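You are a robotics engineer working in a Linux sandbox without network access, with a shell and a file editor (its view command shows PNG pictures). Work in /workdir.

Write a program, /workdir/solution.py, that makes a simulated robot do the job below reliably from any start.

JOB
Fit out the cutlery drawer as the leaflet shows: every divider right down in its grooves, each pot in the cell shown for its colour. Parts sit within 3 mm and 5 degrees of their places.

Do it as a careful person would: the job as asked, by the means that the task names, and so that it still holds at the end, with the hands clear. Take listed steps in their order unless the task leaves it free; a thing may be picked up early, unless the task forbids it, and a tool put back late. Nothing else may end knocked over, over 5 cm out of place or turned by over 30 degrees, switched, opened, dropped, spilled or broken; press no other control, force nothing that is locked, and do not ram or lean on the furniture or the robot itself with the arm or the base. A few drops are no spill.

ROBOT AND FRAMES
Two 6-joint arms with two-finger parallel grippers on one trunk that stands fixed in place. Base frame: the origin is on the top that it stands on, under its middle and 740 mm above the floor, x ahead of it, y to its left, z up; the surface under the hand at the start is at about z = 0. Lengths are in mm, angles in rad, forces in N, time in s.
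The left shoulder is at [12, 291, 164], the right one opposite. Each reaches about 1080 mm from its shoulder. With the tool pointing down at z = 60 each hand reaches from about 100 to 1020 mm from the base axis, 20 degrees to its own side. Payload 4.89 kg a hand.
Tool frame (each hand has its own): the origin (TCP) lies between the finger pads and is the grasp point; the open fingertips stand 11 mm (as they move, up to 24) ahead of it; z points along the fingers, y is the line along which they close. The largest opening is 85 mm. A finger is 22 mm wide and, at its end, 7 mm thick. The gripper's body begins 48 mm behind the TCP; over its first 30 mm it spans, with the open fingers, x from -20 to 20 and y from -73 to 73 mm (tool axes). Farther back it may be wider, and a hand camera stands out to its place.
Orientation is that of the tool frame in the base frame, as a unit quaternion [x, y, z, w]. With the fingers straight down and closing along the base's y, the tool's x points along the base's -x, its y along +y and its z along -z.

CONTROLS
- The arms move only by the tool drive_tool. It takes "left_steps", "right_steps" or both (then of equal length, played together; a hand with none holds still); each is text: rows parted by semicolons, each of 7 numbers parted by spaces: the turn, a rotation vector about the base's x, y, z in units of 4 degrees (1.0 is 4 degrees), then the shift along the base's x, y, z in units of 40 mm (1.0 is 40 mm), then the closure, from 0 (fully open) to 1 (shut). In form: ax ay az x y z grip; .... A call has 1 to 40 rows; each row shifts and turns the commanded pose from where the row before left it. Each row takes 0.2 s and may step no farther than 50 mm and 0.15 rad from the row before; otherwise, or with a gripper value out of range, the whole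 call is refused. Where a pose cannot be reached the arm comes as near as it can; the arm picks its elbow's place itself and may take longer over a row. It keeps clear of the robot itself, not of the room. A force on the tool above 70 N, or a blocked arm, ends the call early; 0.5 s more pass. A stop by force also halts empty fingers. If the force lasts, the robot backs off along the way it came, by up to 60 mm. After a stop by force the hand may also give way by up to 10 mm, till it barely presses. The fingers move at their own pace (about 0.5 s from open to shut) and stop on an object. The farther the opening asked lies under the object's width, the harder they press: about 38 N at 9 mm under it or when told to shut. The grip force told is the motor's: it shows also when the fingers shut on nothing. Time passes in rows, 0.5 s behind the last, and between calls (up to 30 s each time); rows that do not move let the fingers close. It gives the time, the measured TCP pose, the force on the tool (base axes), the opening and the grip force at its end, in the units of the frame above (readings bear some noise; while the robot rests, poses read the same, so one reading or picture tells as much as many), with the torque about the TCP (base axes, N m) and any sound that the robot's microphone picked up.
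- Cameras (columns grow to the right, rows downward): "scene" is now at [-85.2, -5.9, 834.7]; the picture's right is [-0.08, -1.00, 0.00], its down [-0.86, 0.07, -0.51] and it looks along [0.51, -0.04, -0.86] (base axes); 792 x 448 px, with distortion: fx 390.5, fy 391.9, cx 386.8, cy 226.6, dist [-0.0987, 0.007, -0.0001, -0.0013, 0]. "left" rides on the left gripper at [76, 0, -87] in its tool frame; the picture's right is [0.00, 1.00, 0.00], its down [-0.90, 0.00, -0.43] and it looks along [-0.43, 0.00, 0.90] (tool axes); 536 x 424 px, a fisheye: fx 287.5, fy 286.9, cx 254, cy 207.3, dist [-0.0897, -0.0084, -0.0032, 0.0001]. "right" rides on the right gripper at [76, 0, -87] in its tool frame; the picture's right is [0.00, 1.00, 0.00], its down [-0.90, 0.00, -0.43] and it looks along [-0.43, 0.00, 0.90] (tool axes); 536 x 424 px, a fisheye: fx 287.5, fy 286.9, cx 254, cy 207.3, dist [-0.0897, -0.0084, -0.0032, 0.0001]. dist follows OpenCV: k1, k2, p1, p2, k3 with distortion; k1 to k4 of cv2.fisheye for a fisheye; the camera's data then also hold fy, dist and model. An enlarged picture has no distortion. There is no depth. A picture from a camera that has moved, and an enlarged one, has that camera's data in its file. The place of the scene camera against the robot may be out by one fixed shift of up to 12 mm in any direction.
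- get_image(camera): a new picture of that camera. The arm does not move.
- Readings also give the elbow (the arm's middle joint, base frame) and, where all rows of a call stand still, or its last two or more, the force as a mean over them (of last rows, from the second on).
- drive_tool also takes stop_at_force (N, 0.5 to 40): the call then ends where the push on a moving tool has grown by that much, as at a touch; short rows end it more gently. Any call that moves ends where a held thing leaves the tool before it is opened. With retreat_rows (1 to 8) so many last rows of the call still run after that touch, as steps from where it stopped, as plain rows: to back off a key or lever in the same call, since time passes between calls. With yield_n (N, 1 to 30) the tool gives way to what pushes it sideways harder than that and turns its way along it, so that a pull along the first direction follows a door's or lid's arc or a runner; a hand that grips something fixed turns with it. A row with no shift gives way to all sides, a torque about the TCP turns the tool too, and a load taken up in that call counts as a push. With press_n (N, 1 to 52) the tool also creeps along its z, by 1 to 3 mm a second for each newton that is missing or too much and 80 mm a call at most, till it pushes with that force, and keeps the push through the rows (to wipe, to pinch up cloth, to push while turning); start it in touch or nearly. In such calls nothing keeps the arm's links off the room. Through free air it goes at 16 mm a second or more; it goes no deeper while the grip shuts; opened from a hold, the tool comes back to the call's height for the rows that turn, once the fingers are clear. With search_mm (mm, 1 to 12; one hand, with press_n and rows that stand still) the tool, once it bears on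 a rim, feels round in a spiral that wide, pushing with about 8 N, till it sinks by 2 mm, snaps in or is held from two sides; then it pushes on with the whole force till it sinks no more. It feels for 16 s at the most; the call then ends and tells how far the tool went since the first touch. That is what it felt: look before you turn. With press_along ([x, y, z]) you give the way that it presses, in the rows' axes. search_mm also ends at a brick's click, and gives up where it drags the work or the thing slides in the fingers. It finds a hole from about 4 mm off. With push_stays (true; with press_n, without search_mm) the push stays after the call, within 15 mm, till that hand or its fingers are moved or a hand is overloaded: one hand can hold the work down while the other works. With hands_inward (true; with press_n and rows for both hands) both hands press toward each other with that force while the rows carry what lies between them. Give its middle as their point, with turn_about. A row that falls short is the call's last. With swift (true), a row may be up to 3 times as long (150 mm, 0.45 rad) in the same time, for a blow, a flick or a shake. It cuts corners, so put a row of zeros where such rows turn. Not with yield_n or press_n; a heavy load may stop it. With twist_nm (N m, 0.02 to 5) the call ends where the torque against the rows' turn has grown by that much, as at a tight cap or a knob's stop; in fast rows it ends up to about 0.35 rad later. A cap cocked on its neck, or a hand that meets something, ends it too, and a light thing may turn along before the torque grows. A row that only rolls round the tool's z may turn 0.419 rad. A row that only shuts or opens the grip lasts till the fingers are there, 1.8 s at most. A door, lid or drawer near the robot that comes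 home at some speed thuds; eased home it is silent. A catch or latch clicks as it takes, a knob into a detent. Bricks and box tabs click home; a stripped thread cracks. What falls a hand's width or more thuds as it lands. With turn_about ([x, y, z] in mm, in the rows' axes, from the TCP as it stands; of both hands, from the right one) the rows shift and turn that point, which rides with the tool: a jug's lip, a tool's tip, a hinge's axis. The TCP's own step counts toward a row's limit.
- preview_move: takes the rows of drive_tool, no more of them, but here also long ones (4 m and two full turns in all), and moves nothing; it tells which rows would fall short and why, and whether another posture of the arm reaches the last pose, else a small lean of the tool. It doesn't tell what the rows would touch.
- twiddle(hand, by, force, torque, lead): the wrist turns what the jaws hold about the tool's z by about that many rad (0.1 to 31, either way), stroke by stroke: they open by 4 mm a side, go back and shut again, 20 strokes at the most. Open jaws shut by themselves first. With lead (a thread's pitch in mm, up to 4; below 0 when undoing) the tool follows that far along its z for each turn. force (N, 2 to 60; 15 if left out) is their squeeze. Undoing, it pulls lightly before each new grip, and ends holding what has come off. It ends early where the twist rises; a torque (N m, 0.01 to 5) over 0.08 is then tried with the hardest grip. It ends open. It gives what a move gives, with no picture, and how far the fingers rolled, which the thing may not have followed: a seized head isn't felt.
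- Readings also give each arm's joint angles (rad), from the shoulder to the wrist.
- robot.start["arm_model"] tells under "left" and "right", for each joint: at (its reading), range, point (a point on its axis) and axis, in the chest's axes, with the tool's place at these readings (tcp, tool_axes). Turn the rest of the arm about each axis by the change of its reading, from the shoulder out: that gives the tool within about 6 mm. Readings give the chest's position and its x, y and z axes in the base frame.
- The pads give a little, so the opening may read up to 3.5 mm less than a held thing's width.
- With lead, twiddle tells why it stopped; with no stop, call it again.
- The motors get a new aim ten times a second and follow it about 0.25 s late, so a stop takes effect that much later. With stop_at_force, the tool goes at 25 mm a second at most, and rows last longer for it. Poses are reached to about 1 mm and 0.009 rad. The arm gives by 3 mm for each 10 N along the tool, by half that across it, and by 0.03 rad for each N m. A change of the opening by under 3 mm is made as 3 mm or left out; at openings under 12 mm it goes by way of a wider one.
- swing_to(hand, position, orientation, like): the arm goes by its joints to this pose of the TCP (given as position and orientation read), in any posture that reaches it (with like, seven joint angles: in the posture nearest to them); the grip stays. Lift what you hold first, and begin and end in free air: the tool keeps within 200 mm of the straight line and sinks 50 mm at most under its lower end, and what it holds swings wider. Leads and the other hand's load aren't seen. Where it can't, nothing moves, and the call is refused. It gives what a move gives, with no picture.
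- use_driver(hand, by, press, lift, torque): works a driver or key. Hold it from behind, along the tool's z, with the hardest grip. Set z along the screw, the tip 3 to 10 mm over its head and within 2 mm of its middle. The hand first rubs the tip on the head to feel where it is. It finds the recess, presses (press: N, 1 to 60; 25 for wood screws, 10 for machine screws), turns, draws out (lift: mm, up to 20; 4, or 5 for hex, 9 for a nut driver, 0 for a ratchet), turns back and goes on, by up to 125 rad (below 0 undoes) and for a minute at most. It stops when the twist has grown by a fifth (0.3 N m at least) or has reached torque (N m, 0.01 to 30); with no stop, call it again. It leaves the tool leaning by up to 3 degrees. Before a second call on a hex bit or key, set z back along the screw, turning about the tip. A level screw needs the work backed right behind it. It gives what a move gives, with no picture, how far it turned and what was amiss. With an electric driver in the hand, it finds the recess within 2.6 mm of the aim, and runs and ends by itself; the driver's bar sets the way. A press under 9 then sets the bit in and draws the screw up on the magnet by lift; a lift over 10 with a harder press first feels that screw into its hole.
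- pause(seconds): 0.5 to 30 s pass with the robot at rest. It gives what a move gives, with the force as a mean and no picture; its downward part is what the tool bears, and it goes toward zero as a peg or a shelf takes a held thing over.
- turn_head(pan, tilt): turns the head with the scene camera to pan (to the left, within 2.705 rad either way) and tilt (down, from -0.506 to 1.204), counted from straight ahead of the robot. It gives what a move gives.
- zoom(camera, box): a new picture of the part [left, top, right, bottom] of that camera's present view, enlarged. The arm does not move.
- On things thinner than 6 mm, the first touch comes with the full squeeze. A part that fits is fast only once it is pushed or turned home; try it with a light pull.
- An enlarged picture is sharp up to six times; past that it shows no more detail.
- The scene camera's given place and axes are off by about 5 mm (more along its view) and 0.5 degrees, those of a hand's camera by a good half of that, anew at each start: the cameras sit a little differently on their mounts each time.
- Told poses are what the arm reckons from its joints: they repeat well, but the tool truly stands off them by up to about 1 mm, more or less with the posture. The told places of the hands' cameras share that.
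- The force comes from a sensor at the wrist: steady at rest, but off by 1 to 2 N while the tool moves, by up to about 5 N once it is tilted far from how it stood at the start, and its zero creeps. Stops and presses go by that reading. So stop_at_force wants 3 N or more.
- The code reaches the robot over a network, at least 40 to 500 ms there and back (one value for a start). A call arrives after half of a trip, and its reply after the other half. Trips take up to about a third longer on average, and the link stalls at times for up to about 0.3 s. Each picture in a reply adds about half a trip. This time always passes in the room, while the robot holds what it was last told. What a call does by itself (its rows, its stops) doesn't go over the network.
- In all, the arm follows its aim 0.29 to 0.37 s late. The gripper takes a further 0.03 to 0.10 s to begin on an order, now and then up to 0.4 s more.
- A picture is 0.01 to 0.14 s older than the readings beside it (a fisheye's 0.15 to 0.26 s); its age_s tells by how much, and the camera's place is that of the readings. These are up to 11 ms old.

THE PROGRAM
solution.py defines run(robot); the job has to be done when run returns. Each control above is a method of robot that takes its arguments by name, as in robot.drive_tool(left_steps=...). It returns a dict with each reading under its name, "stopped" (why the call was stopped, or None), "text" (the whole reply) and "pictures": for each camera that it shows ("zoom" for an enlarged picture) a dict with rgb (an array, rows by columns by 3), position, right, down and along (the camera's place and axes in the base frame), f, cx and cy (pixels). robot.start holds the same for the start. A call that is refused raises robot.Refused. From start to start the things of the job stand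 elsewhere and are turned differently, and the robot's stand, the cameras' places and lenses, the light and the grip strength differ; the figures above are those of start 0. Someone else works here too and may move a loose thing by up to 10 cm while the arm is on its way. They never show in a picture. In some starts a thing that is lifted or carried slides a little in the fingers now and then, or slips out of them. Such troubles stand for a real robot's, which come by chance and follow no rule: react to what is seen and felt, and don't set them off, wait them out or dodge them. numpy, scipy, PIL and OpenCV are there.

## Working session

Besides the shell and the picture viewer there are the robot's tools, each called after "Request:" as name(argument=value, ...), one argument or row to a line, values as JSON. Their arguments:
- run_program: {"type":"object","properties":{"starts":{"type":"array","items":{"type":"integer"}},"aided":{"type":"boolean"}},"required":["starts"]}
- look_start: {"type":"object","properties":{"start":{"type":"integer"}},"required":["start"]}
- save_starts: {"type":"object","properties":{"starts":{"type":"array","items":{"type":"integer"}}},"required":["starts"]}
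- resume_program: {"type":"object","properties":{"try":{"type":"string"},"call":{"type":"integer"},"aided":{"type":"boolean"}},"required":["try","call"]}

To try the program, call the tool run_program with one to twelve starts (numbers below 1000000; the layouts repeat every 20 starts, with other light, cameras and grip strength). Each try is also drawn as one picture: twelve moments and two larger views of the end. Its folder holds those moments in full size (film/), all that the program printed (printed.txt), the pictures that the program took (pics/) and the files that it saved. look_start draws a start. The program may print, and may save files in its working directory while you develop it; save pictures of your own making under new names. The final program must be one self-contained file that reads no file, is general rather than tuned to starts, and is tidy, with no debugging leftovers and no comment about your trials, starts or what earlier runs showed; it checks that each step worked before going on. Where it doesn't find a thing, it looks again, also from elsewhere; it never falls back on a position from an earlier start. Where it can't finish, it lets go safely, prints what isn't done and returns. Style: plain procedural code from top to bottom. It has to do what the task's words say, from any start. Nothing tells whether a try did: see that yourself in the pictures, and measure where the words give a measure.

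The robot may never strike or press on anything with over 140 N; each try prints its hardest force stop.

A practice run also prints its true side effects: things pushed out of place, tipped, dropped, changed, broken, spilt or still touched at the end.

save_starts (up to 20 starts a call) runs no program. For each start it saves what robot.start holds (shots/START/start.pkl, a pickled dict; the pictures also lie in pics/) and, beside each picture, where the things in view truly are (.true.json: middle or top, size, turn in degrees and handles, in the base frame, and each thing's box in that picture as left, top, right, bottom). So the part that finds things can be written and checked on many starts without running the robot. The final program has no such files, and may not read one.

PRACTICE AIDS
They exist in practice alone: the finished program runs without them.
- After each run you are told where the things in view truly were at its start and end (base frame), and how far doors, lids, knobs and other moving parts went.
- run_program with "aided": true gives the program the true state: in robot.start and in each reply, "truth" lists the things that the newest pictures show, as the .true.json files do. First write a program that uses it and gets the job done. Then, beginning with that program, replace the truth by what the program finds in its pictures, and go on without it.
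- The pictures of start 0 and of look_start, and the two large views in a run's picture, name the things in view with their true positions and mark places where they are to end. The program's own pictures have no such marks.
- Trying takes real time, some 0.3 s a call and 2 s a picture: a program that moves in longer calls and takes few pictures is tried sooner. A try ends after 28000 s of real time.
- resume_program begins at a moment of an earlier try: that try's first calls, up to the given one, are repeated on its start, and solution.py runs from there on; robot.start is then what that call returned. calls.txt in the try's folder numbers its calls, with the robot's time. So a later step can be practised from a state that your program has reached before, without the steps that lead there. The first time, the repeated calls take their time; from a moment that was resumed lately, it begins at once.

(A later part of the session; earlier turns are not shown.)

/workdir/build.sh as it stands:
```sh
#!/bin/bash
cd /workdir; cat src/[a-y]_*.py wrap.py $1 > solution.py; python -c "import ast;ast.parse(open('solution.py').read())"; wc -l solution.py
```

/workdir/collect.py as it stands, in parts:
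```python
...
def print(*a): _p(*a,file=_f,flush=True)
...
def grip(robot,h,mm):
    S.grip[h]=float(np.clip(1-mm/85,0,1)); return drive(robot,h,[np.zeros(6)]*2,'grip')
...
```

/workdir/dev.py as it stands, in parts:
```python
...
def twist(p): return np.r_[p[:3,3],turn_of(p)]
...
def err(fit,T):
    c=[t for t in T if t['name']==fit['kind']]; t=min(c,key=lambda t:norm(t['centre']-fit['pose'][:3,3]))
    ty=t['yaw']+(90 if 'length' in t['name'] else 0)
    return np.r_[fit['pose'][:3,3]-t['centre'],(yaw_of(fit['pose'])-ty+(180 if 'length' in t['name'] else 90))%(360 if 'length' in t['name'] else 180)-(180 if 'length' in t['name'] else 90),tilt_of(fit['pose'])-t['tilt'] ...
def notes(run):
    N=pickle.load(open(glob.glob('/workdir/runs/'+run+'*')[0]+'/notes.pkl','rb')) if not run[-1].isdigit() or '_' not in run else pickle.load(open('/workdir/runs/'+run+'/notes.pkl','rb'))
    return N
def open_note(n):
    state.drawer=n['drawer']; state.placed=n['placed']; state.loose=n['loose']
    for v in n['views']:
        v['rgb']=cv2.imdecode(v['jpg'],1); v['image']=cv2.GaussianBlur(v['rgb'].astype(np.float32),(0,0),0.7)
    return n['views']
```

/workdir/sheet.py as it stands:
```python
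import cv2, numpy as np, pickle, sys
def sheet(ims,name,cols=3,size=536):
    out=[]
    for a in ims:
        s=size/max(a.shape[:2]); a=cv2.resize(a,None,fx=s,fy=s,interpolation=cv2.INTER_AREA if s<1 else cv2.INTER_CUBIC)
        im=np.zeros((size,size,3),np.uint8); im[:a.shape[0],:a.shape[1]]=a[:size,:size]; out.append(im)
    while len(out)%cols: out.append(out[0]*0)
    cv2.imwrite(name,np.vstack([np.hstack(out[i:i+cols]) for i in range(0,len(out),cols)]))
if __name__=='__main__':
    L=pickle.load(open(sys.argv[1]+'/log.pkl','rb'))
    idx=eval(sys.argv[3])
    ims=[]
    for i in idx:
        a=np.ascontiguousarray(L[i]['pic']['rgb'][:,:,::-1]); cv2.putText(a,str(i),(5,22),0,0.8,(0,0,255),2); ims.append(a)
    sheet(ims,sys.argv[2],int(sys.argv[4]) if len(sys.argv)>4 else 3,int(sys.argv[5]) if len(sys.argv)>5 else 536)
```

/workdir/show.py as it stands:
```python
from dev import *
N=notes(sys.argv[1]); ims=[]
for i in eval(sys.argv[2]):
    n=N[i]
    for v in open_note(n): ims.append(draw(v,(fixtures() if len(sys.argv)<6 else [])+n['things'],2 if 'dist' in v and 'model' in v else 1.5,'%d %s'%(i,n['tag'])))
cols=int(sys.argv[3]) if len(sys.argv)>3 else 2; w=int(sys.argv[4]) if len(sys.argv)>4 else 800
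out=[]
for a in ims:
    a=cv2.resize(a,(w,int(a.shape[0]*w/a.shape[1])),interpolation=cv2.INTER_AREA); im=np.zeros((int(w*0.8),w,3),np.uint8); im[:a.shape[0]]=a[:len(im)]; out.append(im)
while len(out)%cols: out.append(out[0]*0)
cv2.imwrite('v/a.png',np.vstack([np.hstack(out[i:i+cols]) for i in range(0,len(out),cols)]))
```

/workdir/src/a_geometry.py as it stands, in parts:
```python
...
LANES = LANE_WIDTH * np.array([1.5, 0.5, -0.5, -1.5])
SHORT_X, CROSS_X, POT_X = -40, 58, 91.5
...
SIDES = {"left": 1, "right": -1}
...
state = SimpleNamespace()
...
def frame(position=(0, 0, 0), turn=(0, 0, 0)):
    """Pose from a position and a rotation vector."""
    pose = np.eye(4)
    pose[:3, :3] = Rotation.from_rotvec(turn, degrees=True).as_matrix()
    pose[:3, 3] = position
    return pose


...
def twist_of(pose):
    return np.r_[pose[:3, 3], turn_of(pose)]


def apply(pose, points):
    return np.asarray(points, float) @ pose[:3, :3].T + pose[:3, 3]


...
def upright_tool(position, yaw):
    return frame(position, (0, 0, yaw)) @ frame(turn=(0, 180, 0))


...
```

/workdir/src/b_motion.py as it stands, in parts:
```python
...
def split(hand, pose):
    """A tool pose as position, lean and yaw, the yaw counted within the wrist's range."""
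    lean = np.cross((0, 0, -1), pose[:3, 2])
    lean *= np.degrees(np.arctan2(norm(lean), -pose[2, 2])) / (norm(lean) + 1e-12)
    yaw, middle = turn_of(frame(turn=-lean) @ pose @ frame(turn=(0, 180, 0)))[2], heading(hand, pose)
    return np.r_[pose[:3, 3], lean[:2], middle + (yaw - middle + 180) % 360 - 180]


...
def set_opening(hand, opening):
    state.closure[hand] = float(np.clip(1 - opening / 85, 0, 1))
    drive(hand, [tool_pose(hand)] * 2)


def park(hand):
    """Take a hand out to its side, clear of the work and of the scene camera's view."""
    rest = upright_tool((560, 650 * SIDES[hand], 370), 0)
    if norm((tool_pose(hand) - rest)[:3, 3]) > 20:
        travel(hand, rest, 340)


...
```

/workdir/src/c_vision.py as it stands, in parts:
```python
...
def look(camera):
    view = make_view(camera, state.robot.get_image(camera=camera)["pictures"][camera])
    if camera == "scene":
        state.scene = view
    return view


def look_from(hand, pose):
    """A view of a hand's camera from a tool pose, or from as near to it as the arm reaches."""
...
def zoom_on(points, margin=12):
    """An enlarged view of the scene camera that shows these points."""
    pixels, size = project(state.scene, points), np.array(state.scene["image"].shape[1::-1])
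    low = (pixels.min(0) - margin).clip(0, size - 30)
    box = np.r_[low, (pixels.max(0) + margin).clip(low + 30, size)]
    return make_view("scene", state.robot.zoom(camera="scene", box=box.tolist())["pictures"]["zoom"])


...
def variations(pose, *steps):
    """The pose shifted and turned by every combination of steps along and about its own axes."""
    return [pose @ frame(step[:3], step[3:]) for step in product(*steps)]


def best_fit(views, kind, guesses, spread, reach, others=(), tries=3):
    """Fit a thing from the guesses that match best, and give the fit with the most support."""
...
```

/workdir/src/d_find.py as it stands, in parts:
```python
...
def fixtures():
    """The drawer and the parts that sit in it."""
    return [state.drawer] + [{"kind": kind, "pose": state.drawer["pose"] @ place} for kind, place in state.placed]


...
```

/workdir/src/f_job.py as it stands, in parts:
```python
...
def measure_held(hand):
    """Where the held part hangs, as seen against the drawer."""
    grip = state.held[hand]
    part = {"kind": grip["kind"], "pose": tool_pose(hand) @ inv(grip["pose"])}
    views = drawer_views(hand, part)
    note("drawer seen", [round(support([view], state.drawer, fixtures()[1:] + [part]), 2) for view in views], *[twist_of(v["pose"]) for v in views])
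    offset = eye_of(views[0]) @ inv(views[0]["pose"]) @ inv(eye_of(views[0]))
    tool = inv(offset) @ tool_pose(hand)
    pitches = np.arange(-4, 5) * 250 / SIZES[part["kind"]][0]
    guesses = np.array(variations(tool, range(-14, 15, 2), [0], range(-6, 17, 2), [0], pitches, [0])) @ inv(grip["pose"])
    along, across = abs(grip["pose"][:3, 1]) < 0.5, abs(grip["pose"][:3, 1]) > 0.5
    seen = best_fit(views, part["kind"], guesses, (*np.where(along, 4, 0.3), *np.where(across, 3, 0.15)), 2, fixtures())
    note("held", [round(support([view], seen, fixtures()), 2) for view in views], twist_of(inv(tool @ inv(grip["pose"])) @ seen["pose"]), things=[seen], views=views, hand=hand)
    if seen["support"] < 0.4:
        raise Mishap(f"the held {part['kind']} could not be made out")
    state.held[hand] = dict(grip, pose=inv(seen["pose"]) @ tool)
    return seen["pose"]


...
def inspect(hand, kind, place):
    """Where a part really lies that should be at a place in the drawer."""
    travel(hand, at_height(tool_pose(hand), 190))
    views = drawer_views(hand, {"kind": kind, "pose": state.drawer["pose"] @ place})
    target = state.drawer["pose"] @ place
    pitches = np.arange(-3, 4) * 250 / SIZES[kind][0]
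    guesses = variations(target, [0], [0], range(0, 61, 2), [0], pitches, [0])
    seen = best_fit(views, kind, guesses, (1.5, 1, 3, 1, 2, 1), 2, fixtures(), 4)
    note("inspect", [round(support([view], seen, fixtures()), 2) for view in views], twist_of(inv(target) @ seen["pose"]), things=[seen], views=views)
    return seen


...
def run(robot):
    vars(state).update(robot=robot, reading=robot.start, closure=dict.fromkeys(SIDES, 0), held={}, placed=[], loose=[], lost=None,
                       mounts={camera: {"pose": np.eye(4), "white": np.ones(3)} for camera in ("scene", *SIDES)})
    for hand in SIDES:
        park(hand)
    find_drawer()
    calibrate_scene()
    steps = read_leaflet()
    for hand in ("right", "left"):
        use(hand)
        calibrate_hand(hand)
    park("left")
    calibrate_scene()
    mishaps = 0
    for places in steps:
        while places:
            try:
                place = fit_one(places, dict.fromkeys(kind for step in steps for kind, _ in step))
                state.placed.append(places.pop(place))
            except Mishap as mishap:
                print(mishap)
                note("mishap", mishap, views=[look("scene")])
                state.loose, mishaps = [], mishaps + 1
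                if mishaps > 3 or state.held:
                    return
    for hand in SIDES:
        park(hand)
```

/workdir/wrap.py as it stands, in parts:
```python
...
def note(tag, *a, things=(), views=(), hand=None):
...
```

```bash
cd /workdir && git add -A src wrap.py dev.py >/dev/null && git commit -qm "first complete pipeline" ; cat > summ.py <<'EOF'
import sys,re,glob,numpy as np
for d in sorted(sum([glob.glob('runs/'+a+'*') for a in sys.argv[1:]],[])):
    L=open(d+'/log.txt').read().split('\n'); low=[]; out=[]; sup={'close':[], 'held':[], 'inspect':[]}; slid=[]; ins=[]
    for i,l in enumerate(L):
        m=re.match(r'\[(\d+)\] (\w+)',l)
        if l.startswith('   !') or 'Error' in l or 'Unfinished' in l: out.append(l[:230])
        if not m: continue
        n,tag=m.groups(); rest=l.split(':',1)[1]
        arr=[np.array(a.replace(',',' ').split(),float) for a in re.findall(r'\[([-\d\s.,e]+)\]',rest)]
        if tag=='lowered': low.append(rest.split()[0])
        if tag in sup: sup[tag].append(float(re.search(r'support ([\d.]+)',L[i+1]).group(1)))
        if tag=='held' and (abs(arr[1][:3]).max()>2 or abs(arr[1][3:]).max()>1.5): slid.append('%s:%s%s'%(n,L[i+1].split()[0],arr[1].round(1).tolist()))
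        if tag=='inspect' and (abs(arr[1][:3]).max()>1.6 or abs(arr[1][3:]).max()>2.5): ins.append('%s:%s%s'%(n,L[i+1].split()[0],arr[1].round(1).tolist()))
        if tag in('mishap',) or 'moved' in l: out.append(l[:200])
        if tag=='grip' and float(rest.split()[0])>0.5: out.append(l[:200])
    print(d[5:],'low',' '.join(low),'| min',*['%s %.2f'%(k,min(v)) for k,v in sup.items() if v])
    if slid: print('    slid',*slid)
    if ins: print('    off',*ins)
    for o in out: print('   ',o)
EOF
python summ.py 017; grep -A12 "survey" runs/017_start15/log.txt | grep "survey\|merit" | cut -c1-150 | tail -28
```

```text
017_start0 low 0.8 0.2 0.5 0.5 0.1 0.1 -0.0 22.4 21.2 21.8 22.0 | min close 0.53 held 0.57 inspect 0.72
    off 67:green[0.3, -0.8, -0.1, -0.5, 2.8, 0.7]
017_start15 low 0.3 0.5 0.0 0.6 0.1 0.4 0.7 21.8 20.6 21.3 54.8 54.0 22.7 | min close 0.61 held 0.47 inspect 0.62
    slid 64:green[2.9, -0.2, -1.3, 0.0, -0.5, -0.0]
    off 89:white[0.7, -1.1, 4.1, 0.4, -5.7, 0.2]
017_start7 low 0.7 0.4 -0.1 0.1 0.4 0.0 0.6 21.7 23.4 22.4 23.3 | min close 0.62 held 0.53 inspect 0.65
    slid 7:length[-2.9, -0.5, -16.9, 0.0, -3.6, -0.1] 14:length[0.4, 0.1, -4.1, 0.0, -0.0, 0.1] 43:short[-4.2, 0.6, 0.3, -0.0, -0.1, -0.1] 50:short[-0.3, 0.4, -1.4, -0.0, 3.3, -0.0]
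[3] survey t=103 call 41 cpu 29:
      length [320.4 245.1  37. ] yaw -0.2 tilt 0.0 support 0.80 colour 0.86 merit 0.80 err [ 0.4  0.1 -0. ] true yaw -90.0 tilt 0
      length [320.2 155.1  36.8] yaw -0.1 tilt 0.1 support 0.79 colour 0.87 merit 0.79 err [ 0.2  0.1 -0.2] true yaw -90.0 tilt 0
      length [320.1 200.1  36.9] yaw -0.1 tilt 0.1 support 0.78 colour 0.86 merit 0.78 err [ 0.1  0.1 -0.1] true yaw -90.0 tilt 0
      cross  [320.6 290.1  36.8] yaw 179.9 tilt 0.3 support 0.71 colour 0.90 merit 0.71 err [ 0.6  0.1 -0.2] true yaw 0.0 tilt 0
      cross  [318.  339.9  36.3] yaw 179.9 tilt 0.0 support 0.40 colour 0.84 merit 0.40 err [-2.  49.9 -0.7] true yaw 0.0 tilt 0
      length [320.4 245.1  37. ] yaw -0.2 tilt 0.0 support 0.80 colour 0.86 merit 0.80 err [ 0.4  0.1 -0. ] true yaw -90.0 tilt 0
[32] survey t=365 call 168 cpu 51:
      short  [ 254.5 -315.5   37.1] yaw -89.8 tilt 0.0 support 0.76 colour 0.86 merit 0.76 err [-0.5 -0.5  0.1] true yaw -90.0 tilt 0
      green  [ 444.7 -415.6   39.5] yaw 89.9 tilt 0.3 support 0.75 colour 0.98 merit 0.75 err [-0.3 -0.6  0.5] true yaw -90.0 tilt 0
      short  [ 299.7 -315.9   37.1] yaw -89.9 tilt 0.0 support 0.75 colour 0.81 merit 0.75 err [-0.3 -0.9  0.1] true yaw -90.0 tilt 0
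      green  [ 359.7 -315.5   39.4] yaw 90.1 tilt 0.1 support 0.68 colour 0.92 merit 0.68 err [-0.3 -0.5  0.4] true yaw -90.0 tilt 0
      white  [ 444.4 -315.6   39.5] yaw -90.1 tilt 0.0 support 0.66 colour 1.00 merit 0.66 err [-0.6 -0.6  0.5] true yaw -90.0 tilt 0
      short  [ 209.7 -315.5   37.4] yaw -89.9 tilt 0.0 support 0.66 colour 0.87 merit 0.66 err [-0.3 -0.5  0.4] true yaw -90.0 tilt 0
      white  [ 360.1 -486.5   35.2] yaw -115.5 tilt 14.6 support 0.57 colour 0.99 merit 0.54 err [ 0.1 -0.5  0.2] true yaw -115.0 tilt 13
      short  [ 289.3 -255.    37.3] yaw 179.6 tilt 0.2 support 0.39 colour 0.86 merit 0.39 err [-10.7  60.    0.3] true yaw -90.0 tilt 0
      short  [ 154.7 -347.4   36.9] yaw -90.2 tilt 0.1 support 0.37 colour 0.85 merit 0.37 err [-55.3 -32.4  -0.1] true yaw -90.0 tilt 0
      short  [ 299.7 -315.9   37.1] yaw -89.9 tilt 0.0 support 0.75 colour 0.81 merit 0.75 err [-0.3 -0.9  0.1] true yaw -90.0 tilt 0bash: git: command not found
```

```bash
cd /workdir && rm -rf src_old; cp -r src bak1; tail -32 runs/017_start15/log.txt | cut -c1-170 | grep -v "drawer seen"; python show.py 017_start15 "[78,82,89]" 2 760 x
```

```text
[68] grip t=624 call 316 cpu 65: -2.0 72 [ -0.     0.   -27.19   0.     0.     0.  ]
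      white  [ 444.4 -315.6   39.5] yaw -90.1 tilt 0.0 support 0.66 colour 1.00 merit 0.66 err [-0.6 -0.6  0.5] true yaw -90.0 tilt 0
[69] close look t=633 call 320 cpu 65: 0.9897959183673469
      white  [ 445.1 -315.7   39.5] yaw -89.9 tilt 0.2 support 0.70 err [ 0.1 -0.7  0.5] true yaw -90.0 tilt 0
[71] held t=652 call 329 cpu 66: [0.56, 0.64] [ 0.06  0.44 -0.4   0.01 -0.28  0.03]
      white  [417.4 -26.4 125.2] yaw -90.3 tilt 0.3 support 0.61 err [ 0.4 -0.4  0.2] true yaw -90.0 tilt 0
[72] settled t=659 call 332 cpu 66: [ 0.28 -0.09  0.27  0.14 -0.14  0.31]
[73] lowered t=662 call 333 cpu 66: 21.3 [ 0.38  0.11  0.    0.14 -0.14  0.31] [-1.2, 0.1, 0.9] [-0.09, -0.09, 0.01]
[74] inspect t=669 call 339 cpu 67: [0.77, 0.68] [-1.4  -0.21  0.53  0.24  2.19  0.32]
      white  [416.6 -25.4  47.5] yaw -89.8 tilt 2.2 support 0.75 err [0.6 0.6 0.5] true yaw -90.0 tilt 0
[75] grip t=669 call 340 cpu 67: -1.5 72 [ -0.     0.   -27.19   0.     0.     0.  ]
      white  [ 360.1 -486.5   35.2] yaw -115.5 tilt 14.6 support 0.57 colour 0.99 merit 0.54 err [ 0.1 -0.5  0.2] true yaw -115.0 tilt 13
[76] close look t=681 call 344 cpu 68: 0.9897959183673469
      white  [ 358.3 -485.7   35.7] yaw -115.3 tilt 14.8 support 0.63 err [-1.7  0.3  0.7] true yaw -115.0 tilt 13
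[78] held t=699 call 353 cpu 68: [0.49, 0.39] [-0.08  0.27  0.39  0.01  0.23 -0.03]
      white  [ 417.3 -181.5  124.7] yaw -90.4 tilt 0.3 support 0.47 err [-0.7 -0.5  0.7] true yaw -90.0 tilt 4
[79] settled t=715 call 361 cpu 69: [-0.01  0.45 -0.48  0.02  0.1   0.23]
[80] lowered t=717 call 362 cpu 69: 54.8 [ 0.29  0.45 -0.    0.02  0.1   0.23] [-0.6, 0.5, -0.8] [-0.05, -0.07, 0.01]
[82] held t=719 call 365 cpu 69: [0.5, 0.43] [ 0.37 -0.03  0.13  0.01 -0.04 -0.03]
      white  [ 416.7 -181.8  121.6] yaw -90.3 tilt 0.1 support 0.49 err [-0.3  0.2  0.6] true yaw -90.0 tilt 3
[83] settled t=725 call 367 cpu 69: [-0.23  0.09 -0.38  0.02  0.05 -0.22]
[84] lowered t=726 call 368 cpu 69: 54.0 [-0.33  0.09  0.    0.1   0.13 -0.22] [-1.0, 0.6, -0.9] [-0.04, 0.05, -0.02]
[86] held t=728 call 371 cpu 71: [0.48, 0.49] [-0.44  0.01  0.13  0.02 -0.74 -0.  ]
      white  [ 417.1 -182.2  123.4] yaw -89.8 tilt 0.7 support 0.50 err [ 0.1 -0.2  1.4] true yaw -89.0 tilt 3
[87] settled t=745 call 379 cpu 71: [-0.14  0.11 -0.03 -0.08  0.2  -0.07]
[88] lowered t=748 call 380 cpu 71: 22.7 [-0.14 -0.19 -0.   -0.08  0.2  -0.07] [-0.6, 0.2, 0.7] [0.0, -0.08, 0.01]
[89] inspect t=754 call 386 cpu 71: [0.67, 0.52] [ 0.72 -1.09  4.08  0.42 -5.7   0.16]
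      white  [ 415.7 -182.6   51.1] yaw -89.9 tilt 5.7 support 0.62 err [ 0.7 -2.6  4.1] true yaw -90.0 tilt 0
```

View /workdir/v/a.png

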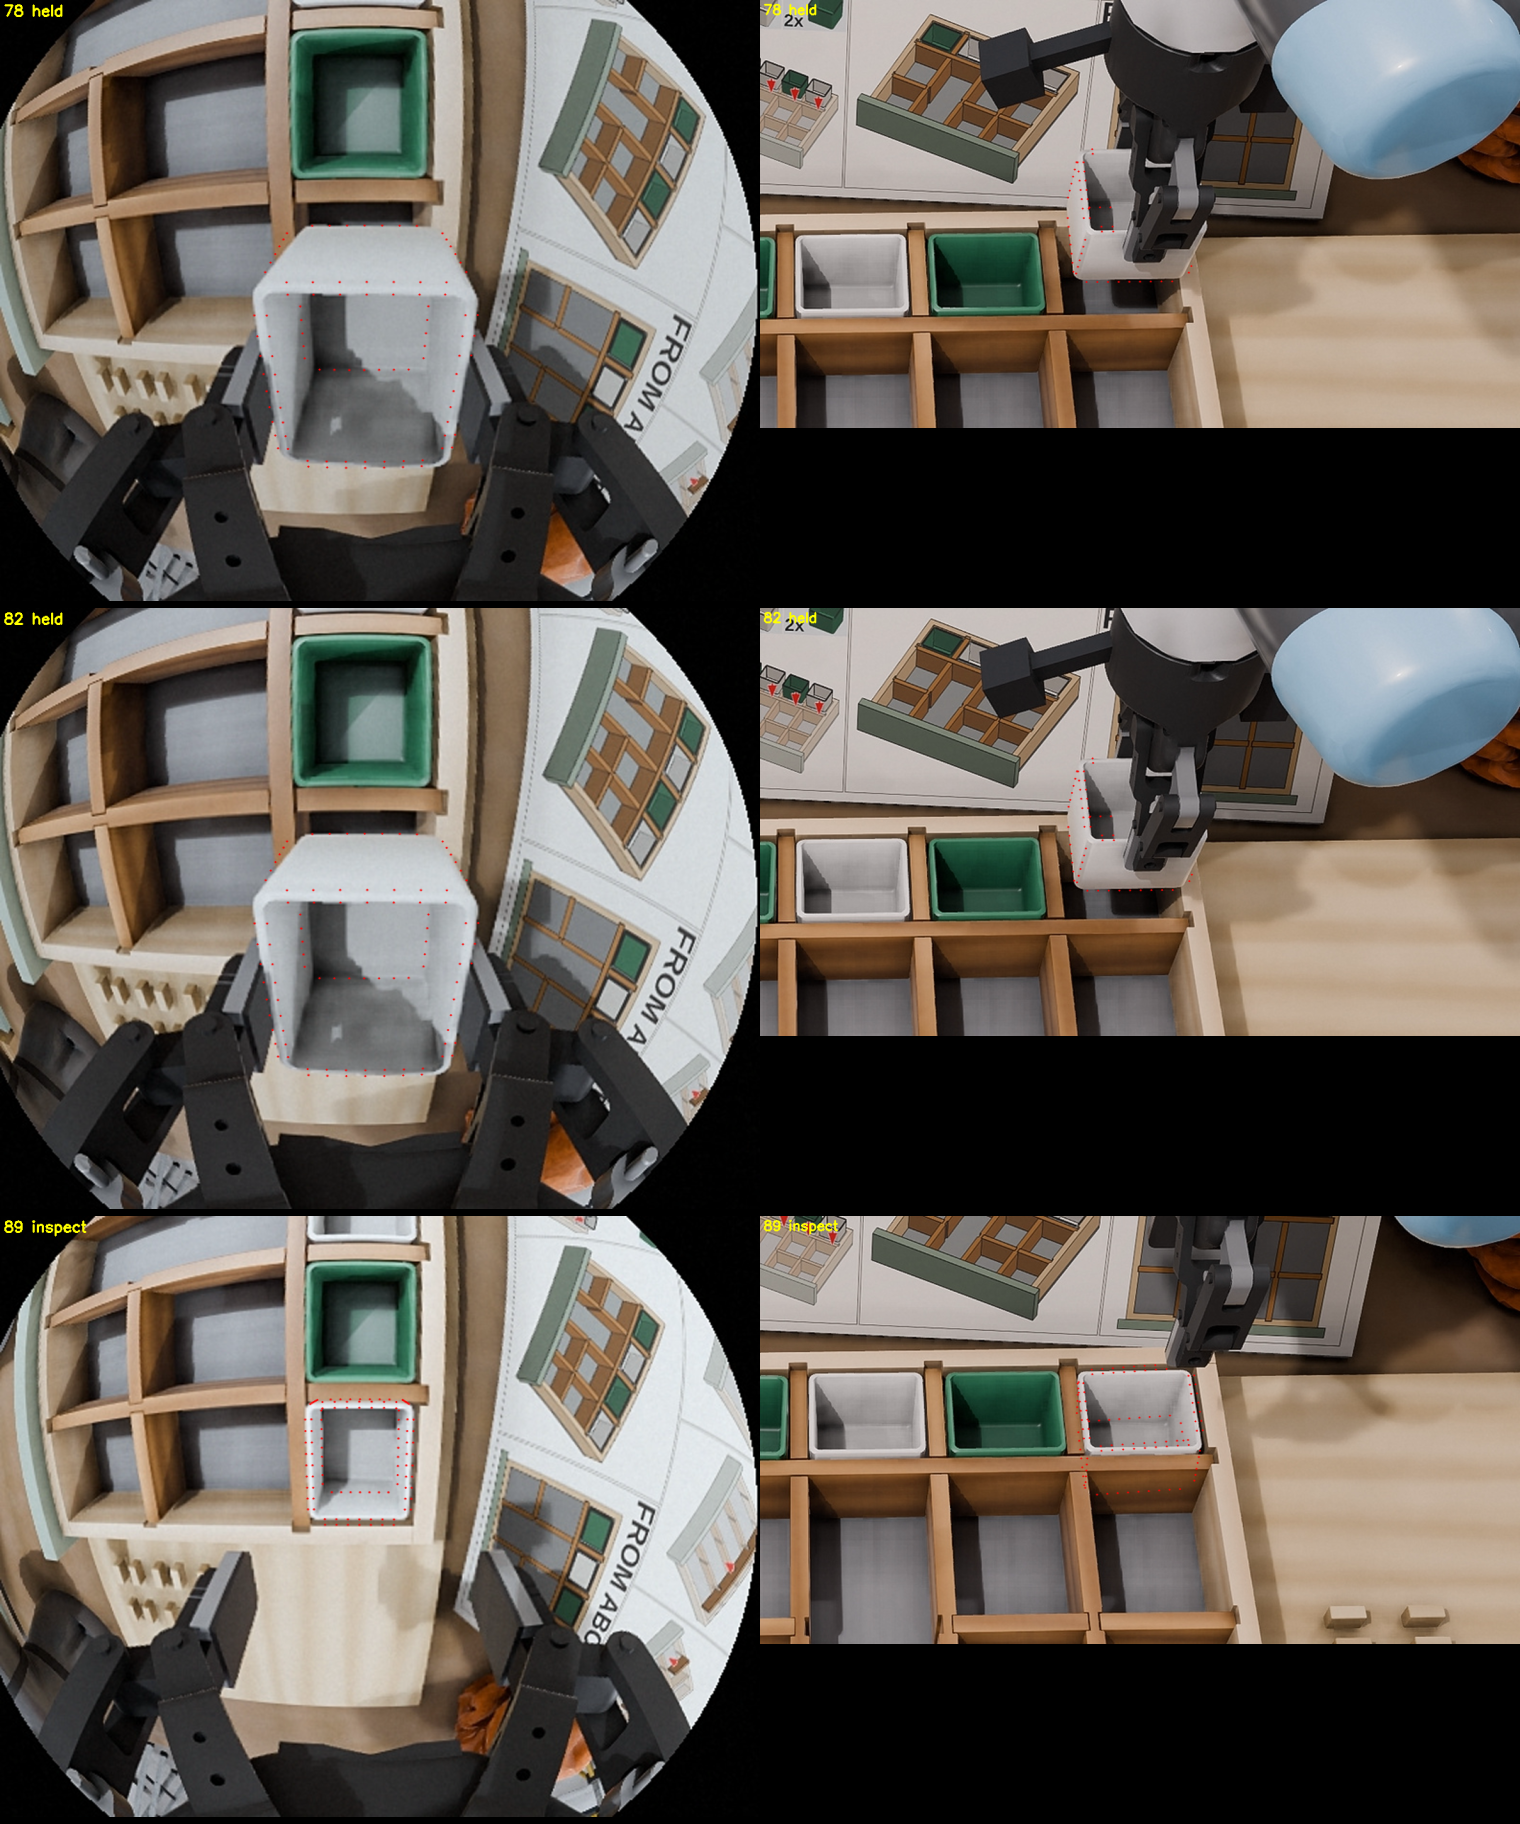

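```bash
cd /workdir && cat > t10.py <<'EOF'
from dev import *
for run in ('017_start15','017_start0','017_start7'):
  for i,n in enumerate(notes(run)):
    if n['tag']=='inspect' and 'pot' in n['things'][0]['kind']:
        V=open_note(n); f=n['things'][0]; kind=f['kind']
        lane=min(LANES,key=lambda y:abs(y-apply(inv(state.drawer['pose']),f['pose'][:3,3])[1]))
        out=[]
        for dz in (0,3,6,12):
            t=state.drawer['pose']@frame((POT_X,lane,27+dz),(0,0,90))
            s=best_fit(V,kind,variations(t,(-1,0,1),(-1,0,1),[0],[0],[0],(-1.5,0,1.5)),(1,1,0.2,0.2,0.2,1),1.2,fixtures(),2); out.append(s['support'])
        print(run,i,kind[:5],'free %.2f'%f['support'],np.array(out))
    if n['tag']=='held' and 'pot' in n['things'][0]['kind']:
        V=open_note(n); f=n['things'][0]; kind=f['kind']
        s=best_fit(V,kind,variations(f['pose'],[0],(-1,0,1),[0],(-4,-2,0,2,4),(-2,0,2),[0]),(3,1,3,2,3,1),2,fixtures(),3)
        T=n['truth']; print('   held',i,kind[:5],'%.2f -> %.2f'%(f['support'],s['support']),twist(inv(f['pose'])@s['pose']),err(s,T))
EOF
python t10.py
```

```text
   held 57 green 0.64 -> 0.64 [ 0.    0.32  0.13  0.91 -0.03  0.  ] [ 0.19 -0.71  0.88 -0.04  0.36]
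017_start15 60 green free 0.73 [0.72 0.57 0.57 0.53]
   held 64 green 0.63 -> 0.65 [ 0.06  0.66  0.33  1.99  0.22 -0.16] [ 0.16 -0.07  0.39 -0.48  1.13]
017_start15 67 green free 0.78 [0.75 0.6  0.63 0.5 ]
   held 71 white 0.61 -> 0.63 [ 0.08  0.1  -0.01  0.36 -0.1  -0.07] [ 0.47 -0.48  0.22 -0.36  0.55]
017_start15 74 white free 0.75 [0.71 0.52 0.56 0.44]
   held 78 white 0.47 -> 0.54 [ 0.21  1.3  -0.78  3.99  0.08  0.41] [ 0.65 -0.72 -0.08  0.    0.3 ]
   held 82 white 0.49 -> 0.56 [ 0.24  1.14 -0.93  3.65  0.1   0.34] [ 0.81  0.   -0.35  0.08  0.63]
   held 86 white 0.50 -> 0.55 [ 0.35  1.02 -1.31  3.27  0.24  0.37] [ 1.16 -0.53  0.12 -0.42  0.3 ]
017_start15 89 white free 0.62 [0.75 0.61 0.54 0.47]
   held 57 white 0.66 -> 0.67 [-0.01  0.03  0.04  0.8   0.09 -0.38] [ 0.36 -0.21  0.52 -0.29  0.52]
017_start0 60 white free 0.74 [0.73 0.58 0.51 0.47]
   held 64 green 0.69 -> 0.71 [ 0.01 -0.08  0.09  0.01 -0.28  0.43] [ 0.52  0.34 -0.19  0.48  0.78]
017_start0 67 green free 0.78 [0.81 0.72 0.59 0.44]
   held 71 white 0.57 -> 0.57 [-0.04 -0.09 -0.06 -0.12  0.03 -0.12] [ 0.78  0.04 -0.05  0.39 -0.88]
017_start0 74 white free 0.72 [0.7  0.61 0.61 0.43]
   held 79 green 0.65 -> 0.68 [-0.19 -0.6   0.81 -2.25 -0.17  0.11] [0.55 0.38 1.47 0.23 2.24]
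017_start0 82 green free 0.78 [0.77 0.67 0.63 0.47]
   held 57 green 0.64 -> 0.64 [-0.16 -0.9  -0.8   3.04  0.17  0.9 ] [ 0.85 -0.93 -1.66  1.1   2.19]
017_start7 60 green free 0.65 [0.65 0.56 0.52 0.54]
   held 64 green 0.65 -> 0.66 [ 0.05  0.37 -0.12  0.36  0.01 -0.11] [ 0.09  0.84  0.12  0.28 -0.51]
017_start7 67 green free 0.78 [0.76 0.63 0.57 0.42]
   held 71 white 0.63 -> 0.63 [ 0.02  0.25  0.09  0.73  0.08 -0.49] [-0.28 -0.59 -0.13 -0.1   0.53]
017_start7 74 white free 0.73 [0.73 0.54 0.51 0.48]
   held 78 white 0.53 -> 0.55 [-0.17 -0.67 -1.47 -0.99 -0.53 -0.16] [ 0.71  0.18 -0.74  0.16  0.89]
017_start7 81 white free 0.72 [0.71 0.57 0.56 0.41]
```

```bash
cd /workdir && python - <<'EOF'
s=open('src/f_job.py').read()
s=s.replace('''    note("held", [''','''    if "pot" in part["kind"]:
        rolls = np.array(variations(seen["pose"] @ grip["pose"], [0], (-1, 0, 1), [0], range(-6, 7, 2), (-2, 0, 2), [0]))
        rolled = best_fit(views, part["kind"], rolls @ inv(grip["pose"]), (2, 2, 3, 2, 2, 1), 2, fixtures())
        note("rolled", seen["support"], rolled["support"], twist_of(inv(seen["pose"]) @ rolled["pose"]))
        seen = rolled if rolled["support"] > seen["support"] + 0.04 else seen
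    note("held", [''')
s=s.replace('''    note("inspect", [''','''    seated = best_fit(views, kind, variations(target, (-1, 0, 1), (-1, 0, 1), [0], [0], [0], [0]),
                      (1, 1, 0.2, 0.2, 0.05, 1), 1.2, fixtures(), 2)
    note("seated", "%.2f %.2f" % (seated["support"], seen["support"]))
    note("inspect", [''')
s=s.replace('''                if mishaps > 3 or state.held:
''','''                if state.lost:
                    for hand in SIDES:
                        park(hand)
                    centre = state.lost[1]
                    hand = "left" if centre[1] > state.drawer["pose"][1, 3] else "right"
                    set_opening(hand, 85)
                    views = [look("scene"), zoom_on(centre * (1, 1, 0) + list(product((-200, 200), (-200, 200), (0, 80))))]
                    views += [look_from(hand, frame((*centre[:2], 0), (0, 0, yaw)) @ upright_tool((-25, 0, 260), 0)) for yaw in (-115, 0, 115)]
                    note("lost", state.lost, views=views)
                    return
                if mishaps > 3 or state.held:
''')
open('src/f_job.py','w').write(s)
s=open('summ.py').read()
s=s.replace("if tag in('mishap',)","if tag=='seated' and float(rest.split()[0])<max(0.55,float(rest.split()[1])-0.04): out.append(l)\n        if tag in('mishap','lost')")
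open('summ.py','w').write(s)
EOF
./build.sh
```

```text
1062 solution.py
```

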